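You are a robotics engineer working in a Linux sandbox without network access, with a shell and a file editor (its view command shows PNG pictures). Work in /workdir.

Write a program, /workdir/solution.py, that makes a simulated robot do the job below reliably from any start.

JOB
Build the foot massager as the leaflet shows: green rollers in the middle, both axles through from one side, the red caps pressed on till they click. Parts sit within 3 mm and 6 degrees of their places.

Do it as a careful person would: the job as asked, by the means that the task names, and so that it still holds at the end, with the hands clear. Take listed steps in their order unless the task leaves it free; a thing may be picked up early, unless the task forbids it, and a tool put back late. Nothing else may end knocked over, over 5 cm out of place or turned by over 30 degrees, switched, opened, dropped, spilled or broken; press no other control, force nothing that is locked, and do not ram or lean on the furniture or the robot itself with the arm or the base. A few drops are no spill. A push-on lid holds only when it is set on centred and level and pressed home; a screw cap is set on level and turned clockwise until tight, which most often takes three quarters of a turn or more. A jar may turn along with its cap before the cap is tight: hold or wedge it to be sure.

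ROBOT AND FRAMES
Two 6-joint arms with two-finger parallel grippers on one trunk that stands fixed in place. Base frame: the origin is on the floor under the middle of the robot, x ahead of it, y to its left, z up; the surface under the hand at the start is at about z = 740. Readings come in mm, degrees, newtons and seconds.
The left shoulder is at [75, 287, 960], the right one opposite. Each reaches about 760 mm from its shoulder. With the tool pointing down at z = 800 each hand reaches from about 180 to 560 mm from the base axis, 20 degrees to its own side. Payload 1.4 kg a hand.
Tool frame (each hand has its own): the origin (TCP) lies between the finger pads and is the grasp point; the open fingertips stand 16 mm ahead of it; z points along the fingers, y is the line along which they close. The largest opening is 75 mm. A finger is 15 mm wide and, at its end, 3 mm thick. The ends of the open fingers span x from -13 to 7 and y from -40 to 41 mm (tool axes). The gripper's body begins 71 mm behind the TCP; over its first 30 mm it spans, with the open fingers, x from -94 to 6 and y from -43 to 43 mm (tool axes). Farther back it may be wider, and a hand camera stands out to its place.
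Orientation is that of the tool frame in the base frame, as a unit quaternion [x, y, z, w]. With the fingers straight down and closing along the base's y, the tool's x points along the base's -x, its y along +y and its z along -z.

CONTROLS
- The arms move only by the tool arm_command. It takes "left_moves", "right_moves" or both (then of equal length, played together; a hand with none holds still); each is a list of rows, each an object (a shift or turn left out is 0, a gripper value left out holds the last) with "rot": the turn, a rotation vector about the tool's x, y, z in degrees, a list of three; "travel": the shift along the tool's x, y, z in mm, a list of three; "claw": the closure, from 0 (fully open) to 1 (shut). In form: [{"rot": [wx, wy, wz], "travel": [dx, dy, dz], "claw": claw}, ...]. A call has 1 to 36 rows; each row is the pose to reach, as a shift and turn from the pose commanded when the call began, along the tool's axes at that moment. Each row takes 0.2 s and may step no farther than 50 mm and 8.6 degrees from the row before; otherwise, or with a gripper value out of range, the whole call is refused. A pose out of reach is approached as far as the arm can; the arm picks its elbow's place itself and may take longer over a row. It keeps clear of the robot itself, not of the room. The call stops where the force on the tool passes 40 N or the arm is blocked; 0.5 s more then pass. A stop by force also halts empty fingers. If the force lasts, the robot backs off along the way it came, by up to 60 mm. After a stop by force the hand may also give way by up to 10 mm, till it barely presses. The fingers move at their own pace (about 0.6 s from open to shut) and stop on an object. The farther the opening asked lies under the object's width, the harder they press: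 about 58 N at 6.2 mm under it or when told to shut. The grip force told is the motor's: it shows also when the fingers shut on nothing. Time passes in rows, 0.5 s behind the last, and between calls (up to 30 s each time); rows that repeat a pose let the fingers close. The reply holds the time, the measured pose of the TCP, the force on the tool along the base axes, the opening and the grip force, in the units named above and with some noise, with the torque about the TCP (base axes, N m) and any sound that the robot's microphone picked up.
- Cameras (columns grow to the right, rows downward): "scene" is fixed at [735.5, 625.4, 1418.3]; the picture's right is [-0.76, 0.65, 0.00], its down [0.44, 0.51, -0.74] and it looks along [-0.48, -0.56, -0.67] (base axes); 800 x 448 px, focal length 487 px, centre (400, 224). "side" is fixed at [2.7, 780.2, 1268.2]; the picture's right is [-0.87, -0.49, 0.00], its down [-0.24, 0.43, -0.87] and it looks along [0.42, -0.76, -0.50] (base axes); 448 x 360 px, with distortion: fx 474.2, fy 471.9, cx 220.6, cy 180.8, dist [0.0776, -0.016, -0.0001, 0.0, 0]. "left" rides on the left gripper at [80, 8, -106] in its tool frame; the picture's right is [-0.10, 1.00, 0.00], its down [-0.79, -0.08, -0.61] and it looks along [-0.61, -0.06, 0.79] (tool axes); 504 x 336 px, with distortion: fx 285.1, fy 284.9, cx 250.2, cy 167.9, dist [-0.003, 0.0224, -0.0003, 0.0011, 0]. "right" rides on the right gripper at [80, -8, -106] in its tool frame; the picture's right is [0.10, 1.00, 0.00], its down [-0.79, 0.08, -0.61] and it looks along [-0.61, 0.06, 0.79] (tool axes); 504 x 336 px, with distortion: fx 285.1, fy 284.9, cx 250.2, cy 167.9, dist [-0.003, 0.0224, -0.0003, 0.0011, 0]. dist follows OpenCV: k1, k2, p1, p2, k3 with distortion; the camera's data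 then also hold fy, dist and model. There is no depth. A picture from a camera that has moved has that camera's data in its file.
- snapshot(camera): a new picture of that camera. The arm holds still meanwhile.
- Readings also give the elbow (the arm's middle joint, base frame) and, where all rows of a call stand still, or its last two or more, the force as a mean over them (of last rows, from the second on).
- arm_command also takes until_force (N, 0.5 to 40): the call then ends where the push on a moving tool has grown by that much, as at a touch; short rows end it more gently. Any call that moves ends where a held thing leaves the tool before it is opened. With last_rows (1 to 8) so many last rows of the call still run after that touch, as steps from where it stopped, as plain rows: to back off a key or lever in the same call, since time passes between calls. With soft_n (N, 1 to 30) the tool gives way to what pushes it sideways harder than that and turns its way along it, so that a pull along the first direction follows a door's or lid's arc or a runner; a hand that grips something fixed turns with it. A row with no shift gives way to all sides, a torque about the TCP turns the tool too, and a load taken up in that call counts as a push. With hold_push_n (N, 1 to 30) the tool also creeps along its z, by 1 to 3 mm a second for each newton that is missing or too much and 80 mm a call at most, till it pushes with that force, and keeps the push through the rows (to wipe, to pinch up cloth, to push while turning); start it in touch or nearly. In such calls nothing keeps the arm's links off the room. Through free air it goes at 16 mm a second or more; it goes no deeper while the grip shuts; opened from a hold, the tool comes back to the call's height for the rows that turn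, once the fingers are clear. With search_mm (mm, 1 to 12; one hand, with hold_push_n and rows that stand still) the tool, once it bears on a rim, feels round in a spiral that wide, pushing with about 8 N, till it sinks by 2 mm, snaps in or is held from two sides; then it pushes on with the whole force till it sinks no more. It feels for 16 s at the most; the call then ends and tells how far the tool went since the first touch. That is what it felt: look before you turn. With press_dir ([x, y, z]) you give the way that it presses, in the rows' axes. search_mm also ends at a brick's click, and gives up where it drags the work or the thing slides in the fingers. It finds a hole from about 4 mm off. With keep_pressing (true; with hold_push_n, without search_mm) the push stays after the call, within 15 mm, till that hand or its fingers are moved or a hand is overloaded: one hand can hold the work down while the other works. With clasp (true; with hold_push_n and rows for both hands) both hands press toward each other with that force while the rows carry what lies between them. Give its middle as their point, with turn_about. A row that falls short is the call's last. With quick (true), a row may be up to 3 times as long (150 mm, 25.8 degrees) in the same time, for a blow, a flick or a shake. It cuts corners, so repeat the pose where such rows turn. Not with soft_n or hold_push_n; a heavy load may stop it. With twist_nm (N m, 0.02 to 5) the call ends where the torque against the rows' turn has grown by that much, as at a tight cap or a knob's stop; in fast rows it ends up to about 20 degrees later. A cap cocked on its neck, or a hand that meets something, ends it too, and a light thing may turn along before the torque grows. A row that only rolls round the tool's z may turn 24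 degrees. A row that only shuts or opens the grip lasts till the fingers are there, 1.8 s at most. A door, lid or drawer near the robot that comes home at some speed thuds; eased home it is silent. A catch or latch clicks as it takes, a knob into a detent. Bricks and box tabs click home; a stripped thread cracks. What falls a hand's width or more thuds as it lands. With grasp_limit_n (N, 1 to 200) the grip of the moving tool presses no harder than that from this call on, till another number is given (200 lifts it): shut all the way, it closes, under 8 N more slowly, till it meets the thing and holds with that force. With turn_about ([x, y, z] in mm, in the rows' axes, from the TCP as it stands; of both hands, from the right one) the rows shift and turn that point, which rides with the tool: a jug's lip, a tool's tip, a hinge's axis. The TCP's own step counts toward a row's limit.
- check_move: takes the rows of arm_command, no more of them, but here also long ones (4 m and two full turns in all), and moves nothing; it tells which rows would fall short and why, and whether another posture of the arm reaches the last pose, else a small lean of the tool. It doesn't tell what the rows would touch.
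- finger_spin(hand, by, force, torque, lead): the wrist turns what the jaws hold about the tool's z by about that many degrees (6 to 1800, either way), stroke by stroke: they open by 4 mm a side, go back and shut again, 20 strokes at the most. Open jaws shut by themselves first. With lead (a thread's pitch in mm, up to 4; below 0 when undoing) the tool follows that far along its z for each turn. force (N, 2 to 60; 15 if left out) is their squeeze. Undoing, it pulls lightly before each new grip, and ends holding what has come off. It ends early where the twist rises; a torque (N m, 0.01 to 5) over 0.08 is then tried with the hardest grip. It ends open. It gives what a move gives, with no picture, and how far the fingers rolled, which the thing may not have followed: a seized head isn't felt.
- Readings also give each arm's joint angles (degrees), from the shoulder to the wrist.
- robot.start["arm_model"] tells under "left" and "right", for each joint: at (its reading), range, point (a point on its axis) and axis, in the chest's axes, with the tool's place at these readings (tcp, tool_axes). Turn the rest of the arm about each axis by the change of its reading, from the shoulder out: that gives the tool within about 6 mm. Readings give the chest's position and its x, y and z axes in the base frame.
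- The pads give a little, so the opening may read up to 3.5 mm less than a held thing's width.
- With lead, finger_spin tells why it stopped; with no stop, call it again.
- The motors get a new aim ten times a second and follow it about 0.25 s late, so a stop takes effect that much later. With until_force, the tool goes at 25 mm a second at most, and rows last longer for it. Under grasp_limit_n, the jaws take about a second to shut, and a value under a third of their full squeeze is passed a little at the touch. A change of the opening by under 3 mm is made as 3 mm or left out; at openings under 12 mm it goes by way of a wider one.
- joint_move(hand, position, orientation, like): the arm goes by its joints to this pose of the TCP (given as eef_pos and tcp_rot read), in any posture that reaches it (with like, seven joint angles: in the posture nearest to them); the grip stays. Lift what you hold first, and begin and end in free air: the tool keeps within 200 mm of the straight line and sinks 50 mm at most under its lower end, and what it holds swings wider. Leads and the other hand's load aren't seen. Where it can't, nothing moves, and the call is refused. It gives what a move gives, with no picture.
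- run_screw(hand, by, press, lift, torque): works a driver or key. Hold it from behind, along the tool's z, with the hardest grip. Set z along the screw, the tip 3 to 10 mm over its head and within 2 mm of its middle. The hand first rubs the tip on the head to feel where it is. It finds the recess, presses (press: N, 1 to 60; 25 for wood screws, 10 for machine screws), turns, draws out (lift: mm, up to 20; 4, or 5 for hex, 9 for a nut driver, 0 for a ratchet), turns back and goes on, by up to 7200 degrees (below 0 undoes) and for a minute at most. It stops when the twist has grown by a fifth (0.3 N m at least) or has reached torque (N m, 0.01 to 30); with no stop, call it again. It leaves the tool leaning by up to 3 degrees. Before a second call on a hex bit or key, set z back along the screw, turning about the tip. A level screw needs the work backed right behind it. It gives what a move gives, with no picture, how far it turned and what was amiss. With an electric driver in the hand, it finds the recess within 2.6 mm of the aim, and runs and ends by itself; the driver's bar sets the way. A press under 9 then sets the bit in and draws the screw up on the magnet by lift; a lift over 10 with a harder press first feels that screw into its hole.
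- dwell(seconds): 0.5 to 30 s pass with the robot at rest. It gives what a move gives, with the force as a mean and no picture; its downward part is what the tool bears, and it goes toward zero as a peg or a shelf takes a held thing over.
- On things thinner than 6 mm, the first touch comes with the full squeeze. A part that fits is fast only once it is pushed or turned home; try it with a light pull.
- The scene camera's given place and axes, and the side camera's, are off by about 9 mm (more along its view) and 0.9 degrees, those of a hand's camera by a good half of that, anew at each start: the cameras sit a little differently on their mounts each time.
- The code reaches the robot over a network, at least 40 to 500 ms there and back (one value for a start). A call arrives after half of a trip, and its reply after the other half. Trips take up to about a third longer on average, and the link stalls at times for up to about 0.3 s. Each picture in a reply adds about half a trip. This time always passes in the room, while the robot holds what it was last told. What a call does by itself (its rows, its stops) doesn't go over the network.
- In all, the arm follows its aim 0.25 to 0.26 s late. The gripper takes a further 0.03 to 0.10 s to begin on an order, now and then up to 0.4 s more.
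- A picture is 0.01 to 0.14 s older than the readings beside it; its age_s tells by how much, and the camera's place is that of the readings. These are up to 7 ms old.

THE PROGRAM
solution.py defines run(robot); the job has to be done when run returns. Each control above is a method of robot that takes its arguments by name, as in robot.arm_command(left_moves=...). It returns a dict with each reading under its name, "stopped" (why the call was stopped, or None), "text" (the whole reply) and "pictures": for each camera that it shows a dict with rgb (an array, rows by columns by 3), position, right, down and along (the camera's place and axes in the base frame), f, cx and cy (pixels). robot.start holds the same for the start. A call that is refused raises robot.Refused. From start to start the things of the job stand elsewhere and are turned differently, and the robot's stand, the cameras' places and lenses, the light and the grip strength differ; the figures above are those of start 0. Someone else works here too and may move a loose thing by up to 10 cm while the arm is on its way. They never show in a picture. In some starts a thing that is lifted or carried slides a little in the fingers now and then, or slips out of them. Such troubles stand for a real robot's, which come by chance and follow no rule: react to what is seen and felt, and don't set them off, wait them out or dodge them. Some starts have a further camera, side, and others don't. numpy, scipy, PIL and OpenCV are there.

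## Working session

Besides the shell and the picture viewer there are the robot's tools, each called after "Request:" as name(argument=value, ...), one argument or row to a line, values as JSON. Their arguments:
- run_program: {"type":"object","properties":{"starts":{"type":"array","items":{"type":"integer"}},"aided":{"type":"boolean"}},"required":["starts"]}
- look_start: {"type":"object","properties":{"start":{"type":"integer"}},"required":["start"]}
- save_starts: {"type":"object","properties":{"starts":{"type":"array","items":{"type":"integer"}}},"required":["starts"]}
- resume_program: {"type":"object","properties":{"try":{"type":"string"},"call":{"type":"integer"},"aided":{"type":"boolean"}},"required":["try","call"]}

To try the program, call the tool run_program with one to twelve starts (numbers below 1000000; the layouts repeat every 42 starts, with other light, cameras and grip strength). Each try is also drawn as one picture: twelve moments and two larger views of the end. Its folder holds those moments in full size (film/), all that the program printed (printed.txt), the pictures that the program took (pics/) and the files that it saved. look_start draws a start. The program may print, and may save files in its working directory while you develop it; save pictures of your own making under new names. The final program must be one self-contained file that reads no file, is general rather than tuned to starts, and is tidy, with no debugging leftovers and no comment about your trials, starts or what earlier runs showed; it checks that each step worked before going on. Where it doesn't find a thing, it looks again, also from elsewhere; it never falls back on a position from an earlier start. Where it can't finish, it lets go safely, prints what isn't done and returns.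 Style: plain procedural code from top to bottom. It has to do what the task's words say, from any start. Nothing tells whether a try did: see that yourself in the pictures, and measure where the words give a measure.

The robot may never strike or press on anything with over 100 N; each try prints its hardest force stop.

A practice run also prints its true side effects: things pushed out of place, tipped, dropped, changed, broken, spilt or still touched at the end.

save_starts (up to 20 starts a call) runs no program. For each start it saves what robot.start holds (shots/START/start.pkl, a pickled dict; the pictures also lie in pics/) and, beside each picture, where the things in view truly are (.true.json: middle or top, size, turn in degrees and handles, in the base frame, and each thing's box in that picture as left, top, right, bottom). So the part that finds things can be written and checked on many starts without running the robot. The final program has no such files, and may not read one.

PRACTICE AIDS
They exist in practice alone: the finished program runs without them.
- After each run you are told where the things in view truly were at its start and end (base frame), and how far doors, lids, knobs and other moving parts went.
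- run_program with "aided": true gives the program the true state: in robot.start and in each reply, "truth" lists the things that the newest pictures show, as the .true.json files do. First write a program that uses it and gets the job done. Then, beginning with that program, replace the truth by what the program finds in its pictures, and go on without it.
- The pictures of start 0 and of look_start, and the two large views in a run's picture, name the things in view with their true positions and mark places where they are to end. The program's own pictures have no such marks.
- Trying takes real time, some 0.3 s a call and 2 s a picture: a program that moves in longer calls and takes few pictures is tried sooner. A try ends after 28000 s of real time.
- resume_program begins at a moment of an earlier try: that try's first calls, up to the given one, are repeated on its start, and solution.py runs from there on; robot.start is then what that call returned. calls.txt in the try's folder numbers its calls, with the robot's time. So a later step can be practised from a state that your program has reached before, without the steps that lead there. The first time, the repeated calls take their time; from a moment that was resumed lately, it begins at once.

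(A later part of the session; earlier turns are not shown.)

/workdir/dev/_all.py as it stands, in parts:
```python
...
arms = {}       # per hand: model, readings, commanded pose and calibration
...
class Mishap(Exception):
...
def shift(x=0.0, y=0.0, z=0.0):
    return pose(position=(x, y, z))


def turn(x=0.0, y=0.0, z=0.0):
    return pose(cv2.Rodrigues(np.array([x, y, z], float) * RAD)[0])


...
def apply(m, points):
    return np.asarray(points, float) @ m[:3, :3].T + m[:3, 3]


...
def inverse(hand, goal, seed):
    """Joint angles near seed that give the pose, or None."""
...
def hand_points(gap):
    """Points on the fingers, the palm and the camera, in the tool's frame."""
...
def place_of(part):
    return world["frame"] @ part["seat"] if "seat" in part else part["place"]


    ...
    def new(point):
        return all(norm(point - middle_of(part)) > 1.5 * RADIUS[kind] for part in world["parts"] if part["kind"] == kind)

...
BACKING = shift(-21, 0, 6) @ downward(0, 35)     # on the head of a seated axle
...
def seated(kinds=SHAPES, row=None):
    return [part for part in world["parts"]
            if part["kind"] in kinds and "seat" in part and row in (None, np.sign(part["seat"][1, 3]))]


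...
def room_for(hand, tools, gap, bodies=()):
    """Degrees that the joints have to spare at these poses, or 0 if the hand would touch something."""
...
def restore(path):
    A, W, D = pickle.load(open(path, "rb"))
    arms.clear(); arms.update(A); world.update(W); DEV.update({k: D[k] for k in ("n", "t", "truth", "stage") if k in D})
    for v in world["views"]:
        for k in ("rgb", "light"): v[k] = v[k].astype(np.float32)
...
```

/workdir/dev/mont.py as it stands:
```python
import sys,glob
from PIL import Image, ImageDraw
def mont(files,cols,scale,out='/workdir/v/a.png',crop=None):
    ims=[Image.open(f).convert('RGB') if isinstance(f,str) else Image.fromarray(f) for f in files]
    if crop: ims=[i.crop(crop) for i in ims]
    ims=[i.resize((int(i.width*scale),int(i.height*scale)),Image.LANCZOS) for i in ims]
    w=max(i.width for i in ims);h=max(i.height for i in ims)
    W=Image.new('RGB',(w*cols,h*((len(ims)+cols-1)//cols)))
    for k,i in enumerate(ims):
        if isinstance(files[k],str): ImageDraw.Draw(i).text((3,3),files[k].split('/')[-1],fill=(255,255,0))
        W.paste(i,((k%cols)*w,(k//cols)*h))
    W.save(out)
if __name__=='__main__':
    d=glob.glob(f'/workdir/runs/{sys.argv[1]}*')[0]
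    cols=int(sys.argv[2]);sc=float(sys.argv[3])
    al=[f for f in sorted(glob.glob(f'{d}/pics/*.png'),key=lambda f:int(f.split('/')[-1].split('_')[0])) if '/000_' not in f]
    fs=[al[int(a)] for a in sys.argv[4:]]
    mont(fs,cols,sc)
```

```bash
cd /workdir; cat > /tmp/t4.py <<'E'
import sys; sys.path.insert(0,'/workdir/dev')
from lib import *
restore('/workdir/runs/039_start5/state_mishap558.pkl')
part=seated(['axle'],-1)[0]
for lean in (0,-8,-16,-24,-32,8,16):
  for z in (0,45,65):
    goal=place_of(part)@turn(x=lean)@shift(-25,0,z)@BACKING
    q=inverse('left',inv(arms['left']['base'])@goal,np.array([35,17,103,20,80,-60.]))
    print(lean,z,q,room_for('left',[goal],40), apply(goal,hand_points(40))[:,0].min())
print(arms['left']['limits'])
E
python3 /tmp/t4.py
```

```text
0 0 [   0.6    31.48  116.33   46.07   57.28 -113.87] 0.0 287.96531603591905
0 45 [   0.59   25.22  113.38   55.3    57.28 -113.88] 0.0 287.96531603591905
0 65 [   0.58   22.88  111.51   59.51   57.29 -113.89] 0.0 287.96531603591905
-8 0 [   1.92   36.92  107.85   55.44   59.42 -111.51] 0.0 303.0681001830617
-8 45 [   2.24   32.23  103.4    64.4    59.31 -111.17] 2.7111805694238313 308.9341082277127
-8 65 [   2.38   30.61  100.86   68.49   59.27 -111.02] 2.8603936040568243 311.5412229142243
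-16 0 [   3.07   42.99   98.95   64.74   61.25 -109.21] 4.668827241846458 319.0072305700154
-16 45 [   3.62   39.91   92.77   73.73   61.   -108.65] 5.2299205509074795 330.62507148521365
-16 65 [   3.85   39.03   89.4    77.85   60.9  -108.41] 5.470208967483998 335.78855633641285
-24 0 [   4.05   49.62   89.58   74.08   62.8  -106.97] 6.912378796391451 334.54397404042135
-24 45 [   4.77   48.28   81.26   83.42   62.4  -106.28] 6.541771027046636 351.6875197678505
-24 65 [   5.07   48.25   76.78   87.8    62.24 -106.  ] 0.0 359.3068734244857
-32 0 [   4.87   56.8    79.61   83.59   64.1  -104.78] 6.378031773734264 335.3335787930107
-32 45 [   5.72   57.5    68.41   93.76   63.55 -104.06] 0.0 357.6691497155807
-32 65 [   6.07   58.6    62.17   98.76   63.33 -103.76] 0.0 367.59607012561185
8 0 [  -0.92   26.79  124.43   36.51   54.79 -116.26] 0.0 273.99283664284917
8 45 [  -1.37   18.95  122.82   46.28   54.85 -116.81] 0.0 268.12682859819824
8 65 [  -1.58   15.89  121.53   50.79   54.88 -117.06] 0.0 265.5197139116866
16 0 [  -2.63   23.05  132.13   26.59   51.91 -118.66] 0.0 260.7143670001009
16 45 [  -3.69   13.61  131.77   37.21   51.95 -120.  ] 0.0 249.09652608490273
16 65 [  -4.18    9.8   130.98   42.2    51.97 -120.62] 0.0 243.93304123370353
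[[-148.  173.]
 [ -88.  118.]
 [   2.  175.]
 [ -88.   88.]
 [   2.  178.]
 [-118.  118.]]
```

```bash
cd /workdir; grep -v -e settle -e identify -e CHECKP runs/039_start9/log.txt | awk -F'[[ ]' '$2>=200 && $2<=345' | cut -c1-150 | awk '!/held seen/ || /held seen (0|17) /' | head -130; ls runs/039_start9/o2* runs/039_start9/o3*
```

```text
[202 460s] shut right 42.90
[202 460s] grasped [-0.2 -0.4 -0.3  0.2  0.1 -0. ]
[206 469s] frame seen right 158 1.00 [ 0.2 -1.2  0.2  0.3 -0.1 -0.1]
[206 469s] held seen 0 1 65 0.81 1 [-0.2  0.  -0.9  0.  -0.2  0. ]
[220 490s] laid 0 8.00 [43.8 32.8 34.3]
[222 494s] TRUTH frame [359.0, 93.0, 767.0] 247.0 ribb[-41.4  33.5  33. ] ribb[42.4 33.2 33. ]
[222 494s]    look right 0 0 15 1
[224 500s] frame seen right 177 0.98 [-0.1  0.4 -0.1 -0.3 -0.2 -0. ]
[224 500s]    look right 0 0 0 1
[226 503s] frame seen right 152 0.98 [ 1.2 -0.5  0.4 -0.4  0.2  0. ]
[226 503s]    seated brown [-43.3  33. ] 47 0.90 [ 4.3  0.  -0.   0.   0.1 -0.5] 
[226 503s]    seated brown [42.6 33. ] 49 0.94 [-3.6  0.6 -0.   0.  -0.  -0.1] 
[227 506s]    look right 0 0 0 1
[231 516s] close look green 169 0.99 2 [-1.5  1.6  4.3  0.   0.   0.3]
[237 527s] shut right 42.90
[237 527s] grasped [-0.3  0.2 -1.6 -0.1 -0.   0.1]
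[242 536s] frame seen right 142 1.00 [-0.8 -1.2 -0.2  0.3  0.1 -0.1]
[242 536s] held seen 0 1 90 0.83 1 [ 0.1  0.1 -1.3  0.   0.7  0.1]
[253 553s] laid 0 0 [-0.9 33.4 34. ]
[255 557s] TRUTH frame [359.0, 93.0, 767.0] 247.0 ribb[-41.4  33.5  33. ] ribb[42.4 33.2 33. ] stud[-1.1 33.2 33. ]
[255 557s]    look right 0 0 15 1
[257 563s] frame seen right 169 0.99 [-0.8  0.9  0.6  0.1 -0.2 -0. ]
[257 563s]    look right 0 0 0 1
[259 566s] frame seen right 137 0.99 [ 1.5 -0.4  0.3 -0.3  0.2  0. ]
[259 566s]    seated brown [-43.7  33. ] 45 0.88 [ 4.7  0.3 -0.1 -0.   0.  -0. ] 
[259 566s]    seated brown [42.3 33. ] 43 0.83 [-3.3  0.8 -0.   0.  -0.  -1.2] 
[259 566s]    seated green [-1.9 33. ] 96 1.00 [ 1.9  1.2 -0.1  0.   0.2 -0.3] 
[261 574s]    look left 0 0 0 1
[265 584s] close look axle 303 0.98 2 [ 1.  -2.8  6.4 -0.   1.9  0.8]
[272 596s] shut left 20.80
[272 596s] grasped [ 0.8 -0.4 -1.3 -0.4 -0.4 -0.1]
[276 604s]    look right 0 0 15 1
[278 610s] frame seen right 161 0.95 [-1.2 -1.  -0.1  0.1  0.1 -0. ]
[278 610s] held seen 0 1 0 0.00 0 [ 0.  0.  0. -0.  0. -0.]
[278 610s] held seen 17 1 6 0.10 0 [-2.1  0.  -3.   0.  17.  -0. ]
[278 610s]    look right 0 24 15 1
[280 613s] frame seen right 168 0.99 [-0.9 -1.4 -0.5 -0.2  0.   0.1]
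[280 613s] held seen 0 1 5 0.10 0 [ 0.  0.  0. -0.  0.  0.]
[280 613s] held seen 17 1 5 0.09 0 [-2.1  0.  -3.   0.  17.  -0. ]
[280 613s]    look right 0 12 15 1
[282 617s] frame seen right 122 0.99 [-1.5 -0.7  0.8 -0.2  0.2  0.1]
[282 617s] held seen 0 1 0 0.00 0 [ 0.  0.  0. -0. -0. -0.]
[282 617s] held seen 17 1 0 0.00 0 [-2.1  0.  -3.   0.  17.  -0. ]
[282 617s]    look right 20 0 15 1
[284 621s] frame seen right 166 0.99 [-0.4 -0.8 -0.7 -0.4  0.1  0. ]
[284 621s] held seen 0 1 26 0.45 0 [ 0.6  0.5  0.4 -0.   0.9  0.2]
[284 621s] held seen 17 1 0 0.00 0 [-2.1  0.  -3.   0.  17.   0. ]
[284 621s] MISHAP the axle part is not to be seen in the hand 
[287 628s]    look right 0 0 15 1
[289 630s] frame seen right 140 1.00 [-0.3 -0.1 -0.1 -0.1  0.   0.1]
[289 630s]    look right 0 0 0 1
[291 633s] frame seen right 124 0.96 [ 1.1  0.  -0.2 -0.2 -0.2 -0. ]
[291 633s]    seated brown [-40.8  33. ] 37 0.93 [ 1.8  0.2 -0.   0.   0.   0.1] 
[291 633s]    seated brown [42. 33.] 35 0.67 [-3.   0.8 -0.1  0.  -0.   0.8] 
[291 633s]    seated green [-2.4 33. ] 67 1.00 [ 0.5  0.8 -0.2 -0.  -0.1  0.2] 
[293 642s]    look right 0 0 0 1
[295 647s] frame seen right 113 0.98 [-0.4 -0.2 -0.3 -0.2  0.1  0. ]
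[295 647s] held seen 0 1 0 0.00 0 [ 0.  0. -0.  0. -0.  0.]
[295 647s] held seen 17 1 3 0.04 0 [-2.1  0.  -3.   0.  17.  -0. ]
[295 647s]    look right 0 24 15 1
[297 651s] frame seen right 113 0.97 [-1.1 -0.2  0.8 -0.1  0.   0. ]
[297 651s] held seen 0 1 10 0.16 0 [ 0.  0.  0. -0.  0.  0.]
[297 651s] held seen 17 1 0 0.00 0 [-2.1  0.  -3.   0.  17.  -0. ]
[297 651s]    look right 0 12 0 1
[299 655s] frame seen right 79 0.99 [-0.8 -0.1 -1.   0.3  0.  -0.1]
[299 655s] held seen 0 1 20 0.33 0 [ 0.  0.  0.  0. -0. -0.]
[299 655s] held seen 17 1 20 0.27 0 [-2.1  0.  -3.   0.  17.  -0. ]
[299 655s]    look right 0 0 15 1
[301 660s] frame seen right 147 0.99 [-0.6 -0.5 -0.2 -0.3  0.1  0. ]
[301 660s] held seen 0 1 24 0.51 0 [ 0.6  0.3 -0.1 -0.   0.7  0.3]
[301 660s] held seen 17 1 25 0.45 0 [-1.7  1.7 -1.7  0.4 13.3  2.8]
[301 660s] MISHAP the axle part is not to be seen in the hand 
[304 667s]    look right 0 0 15 1
[306 670s] frame seen right 157 0.99 [ 0.7  1.2  0.4  0.1 -0.1 -0.1]
[306 670s]    look right 0 0 0 1
[308 674s] frame seen right 123 0.99 [ 2.1 -0.5  0.5 -0.1 -0.1  0. ]
[308 674s]    seated brown [-42.7  33. ] 47 0.90 [ 3.7  0.3 -0.   0.   0.   0.3] 
[308 674s]    seated brown [43.8 33. ] 50 0.94 [-4.8 -0.2 -0.1  0.   0.1 -0.9] 
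[308 674s]    seated green [-1. 33.] 95 1.00 [-1.4  1.2 -0.  -0.   0.1 -0.1] 
[310 683s]    look right 0 0 15 1
[312 689s] frame seen right 147 0.89 [ 0.5 -0.3 -0.1  0.1 -0.2 -0.1]
[312 689s] held seen 0 1 0 0.00 0 [ 0. -0. -0. -0.  0.  0.]
[312 689s] held seen 17 1 6 0.07 0 [-2.1 -0.  -3.   0.  17.   0. ]
[312 689s]    look right -20 0 15 1
[314 693s] frame seen right 132 0.99 [-0.7 -0.  -0.1 -0.1 -0.3  0. ]
[314 693s] held seen 0 1 57 0.50 0 [ 2.1  1.2 -0.  -0.   1.9  0. ]
[314 693s] held seen 17 1 58 0.53 0 [-0.4  1.8 -2.4  0.3 14.9  2. ]
[314 693s]    look right 0 0 15 1
[316 697s] frame seen right 151 0.99 [-0.9 -0.   0.3 -0.2  0.2  0.1]
[316 697s] held seen 0 1 27 0.54 0 [ 1.7  0.4 -0.7 -0.   2.5  0.4]
[316 697s] held seen 17 1 29 0.51 0 [-1.9  1.5 -1.8  0.4 13.6  2.5]
[316 697s]    look right 0 -12 15 1
[318 702s] frame seen right 124 0.99 [-0.5  0.4  0.7 -0.2 -0.1 -0. ]
[318 702s] held seen 0 1 55 0.47 0 [ 1.9  1.2  0.2 -0.   1.7 -0. ]
[318 702s] held seen 17 1 57 0.49 0 [ 0.5  1.9 -2.2  0.3 13.8  2.3]
[318 702s] MISHAP the axle part is not to be seen in the hand 
[321 709s]    look right 0 0 15 1
[323 712s] frame seen right 176 0.99 [ 0.4  1.1  0.5 -0.1  0.  -0. ]
[323 712s]    look right 0 0 0 1
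[325 715s] frame seen right 167 0.99 [ 1.6  0.5  0.2 -0.2  0.2  0.1]
[325 715s]    seated brown [-43.5  33. ] 33 0.79 [ 4.5 -0.  -0.   0.   0.   0.2] 
[325 715s]    seated brown [42.2 33. ] 48 0.92 [-3.2  0.4 -0.  -0.  -0.  -0.1] 
[325 715s]    seated green [-1.8 33. ] 96 1.00 [ 0.8  1.1 -0.1  0.  -0.1  1.1] 
[327 724s]    look right 0 0 15 1
[329 729s] frame seen right 156 0.99 [-0.2  0.1  0.2 -0.1  0.  -0. ]
[329 729s] held seen 0 1 0 0.00 0 [ 0.  0.  0. -0.  0.  0.]
[329 729s] held seen 17 1 0 0.00 0 [-2.1  0.  -3.   0.  17.   0. ]
[329 729s]    look right -20 12 15 1
[331 733s] frame seen right 165 0.99 [-0.1 -0.9 -0.3 -0.3 -0.1 -0. ]
[331 733s] held seen 0 1 32 0.46 0 [ 0.7  0.2 -0.1  0.   3.  -0.9]
[331 733s] held seen 17 1 37 0.50 0 [-0.1  1.5 -2.2  0.3 14.3  2. ]
[331 733s]    look right 0 12 0 1
[333 738s] frame seen right 123 0.98 [-0.2 -0.1 -0.4 -0.3  0.1  0.2]
[333 738s] held seen 0 1 0 0.00 0 [-0.  0.  0. -0. -0.  0.]
[333 738s] held seen 17 1 4 0.05 0 [-2.1  0.  -3.   0.  17.  -0. ]
[333 738s]    look right 0 0 15 1
[335 743s] frame seen right 156 0.96 [-0.5 -0.2  0.6 -0.3 -0.1 -0.1]
[335 743s] held seen 0 1 31 0.41 0 [ 0.6 -0.1 -0.4 -0.   2.6 -0.9]
[335 743s] held seen 17 1 34 0.41 0 [-0.6  1.4 -1.7  0.3 13.3  2. ]
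[335 743s] MISHAP the axle part is not to be seen in the hand 
[338 750s]    look right 0 0 15 1
[340 753s] frame seen right 142 0.98 [-0.3  0.3  0.7 -0.1  0.1  0. ]
[340 753s]    look right 0 0 0 1
[342 756s] frame seen right 157 0.96 [ 1.4  0.1  0.2 -0.1 -0.5 -0.1]
[342 756s]    seated brown [-40.8  33. ] 34 0.89 [ 1.8 -0.1 -0.   0.   0.   0.4] 
[342 756s]    seated brown [41.6 33. ] 38 0.73 [-2.6  0.6 -0.1  0.  -0.1  0.9] 
[342 756s]    seated green [-2. 33.] 76 1.00 [ 0.2  0.7 -0.1  0.  -0.1  0.7] 
[344 764s]    look right 0 12 0 1
runs/039_start9/o206_held0.jpg
runs/039_start9/o226_seated-1.jpg
runs/039_start9/o226_seated1.jpg
runs/039_start9/o231_look0.jpg
runs/039_start9/o231_look1.jpg
runs/039_start9/o242_held0.jpg
runs/039_start9/o259_seated-1.jpg
runs/039_start9/o259_seated1.jpg
runs/039_start9/o265_look0.jpg
runs/039_start9/o265_look1.jpg
runs/039_start9/o278_held0.jpg
runs/039_start9/o280_held0.jpg
runs/039_start9/o282_held0.jpg
runs/039_start9/o284_held0.jpg
runs/039_start9/o291_seated-1.jpg
runs/039_start9/o291_seated1.jpg
runs/039_start9/o295_held0.jpg
runs/039_start9/o297_held0.jpg
runs/039_start9/o299_held0.jpg
runs/039_start9/o301_held0.jpg
runs/039_start9/o308_seated-1.jpg
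runs/039_start9/o308_seated1.jpg
runs/039_start9/o312_held0.jpg
runs/039_start9/o314_held0.jpg
runs/039_start9/o316_held0.jpg
runs/039_start9/o318_held0.jpg
runs/039_start9/o325_seated-1.jpg
runs/039_start9/o325_seated1.jpg
runs/039_start9/o329_held0.jpg
runs/039_start9/o331_held0.jpg
runs/039_start9/o333_held0.jpg
runs/039_start9/o335_held0.jpg
runs/039_start9/o342_seated-1.jpg
runs/039_start9/o342_seated1.jpg
runs/039_start9/o346_held0.jpg
runs/039_start9/o348_held0.jpg
runs/039_start9/o350_held0.jpg
runs/039_start9/o352_held0.jpg
runs/039_start9/o359_held0.jpg
runs/039_start9/o359_held1.jpg
```

```bash
cd /workdir; python3 -c "
from PIL import Image
ims=[Image.open(f'runs/039_start9/{n}') for n in ['o278_held0.jpg','o284_held0.jpg','o314_held0.jpg','o352_held0.jpg']]
w,h=ims[0].size
m=Image.new('RGB',(2*w,2*h))
for i,im in enumerate(ims): m.paste(im,((i%2)*w,(i//2)*h))
m.save('v/a.png')"; grep "held seen" runs/039_start9/log.txt | awk -F'[[ ]' '$2>=346 && $2<=600' | cut -c1-120 | awk '!/held seen/ || /held seen (0) /'
```

```text
[346 770s] held seen 0 1 0 0.00 0 [ 0.  0.  0.  0. -0. -0.]
[348 773s] held seen 0 1 0 0.00 0 [ 0.  0.  0. -0.  0.  0.]
[350 777s] held seen 0 1 12 0.18 0 [0. 0. 0. 0. 0. 0.]
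[352 782s] held seen 0 1 29 0.57 1 [ 0.2 -0.   0.1  0.   2.7 -0.8]
[359 797s] held seen 0 2 117 0.92 2 [ 3.7  0.2 -2.  -0.  -6.1 -1.6]
[456 974s] held seen 0 1 74 0.85 1 [-0.2  0.1 -0.5  0.  -0.1  0. ]
[527 1121s] held seen 0 1 72 0.83 1 [-0.2  0.1 -0.2 -0.  -0.3  0.1]
[564 1191s] held seen 0 1 91 0.85 1 [ 0.1  0.1 -0.2  0.   1.   0.1]
```

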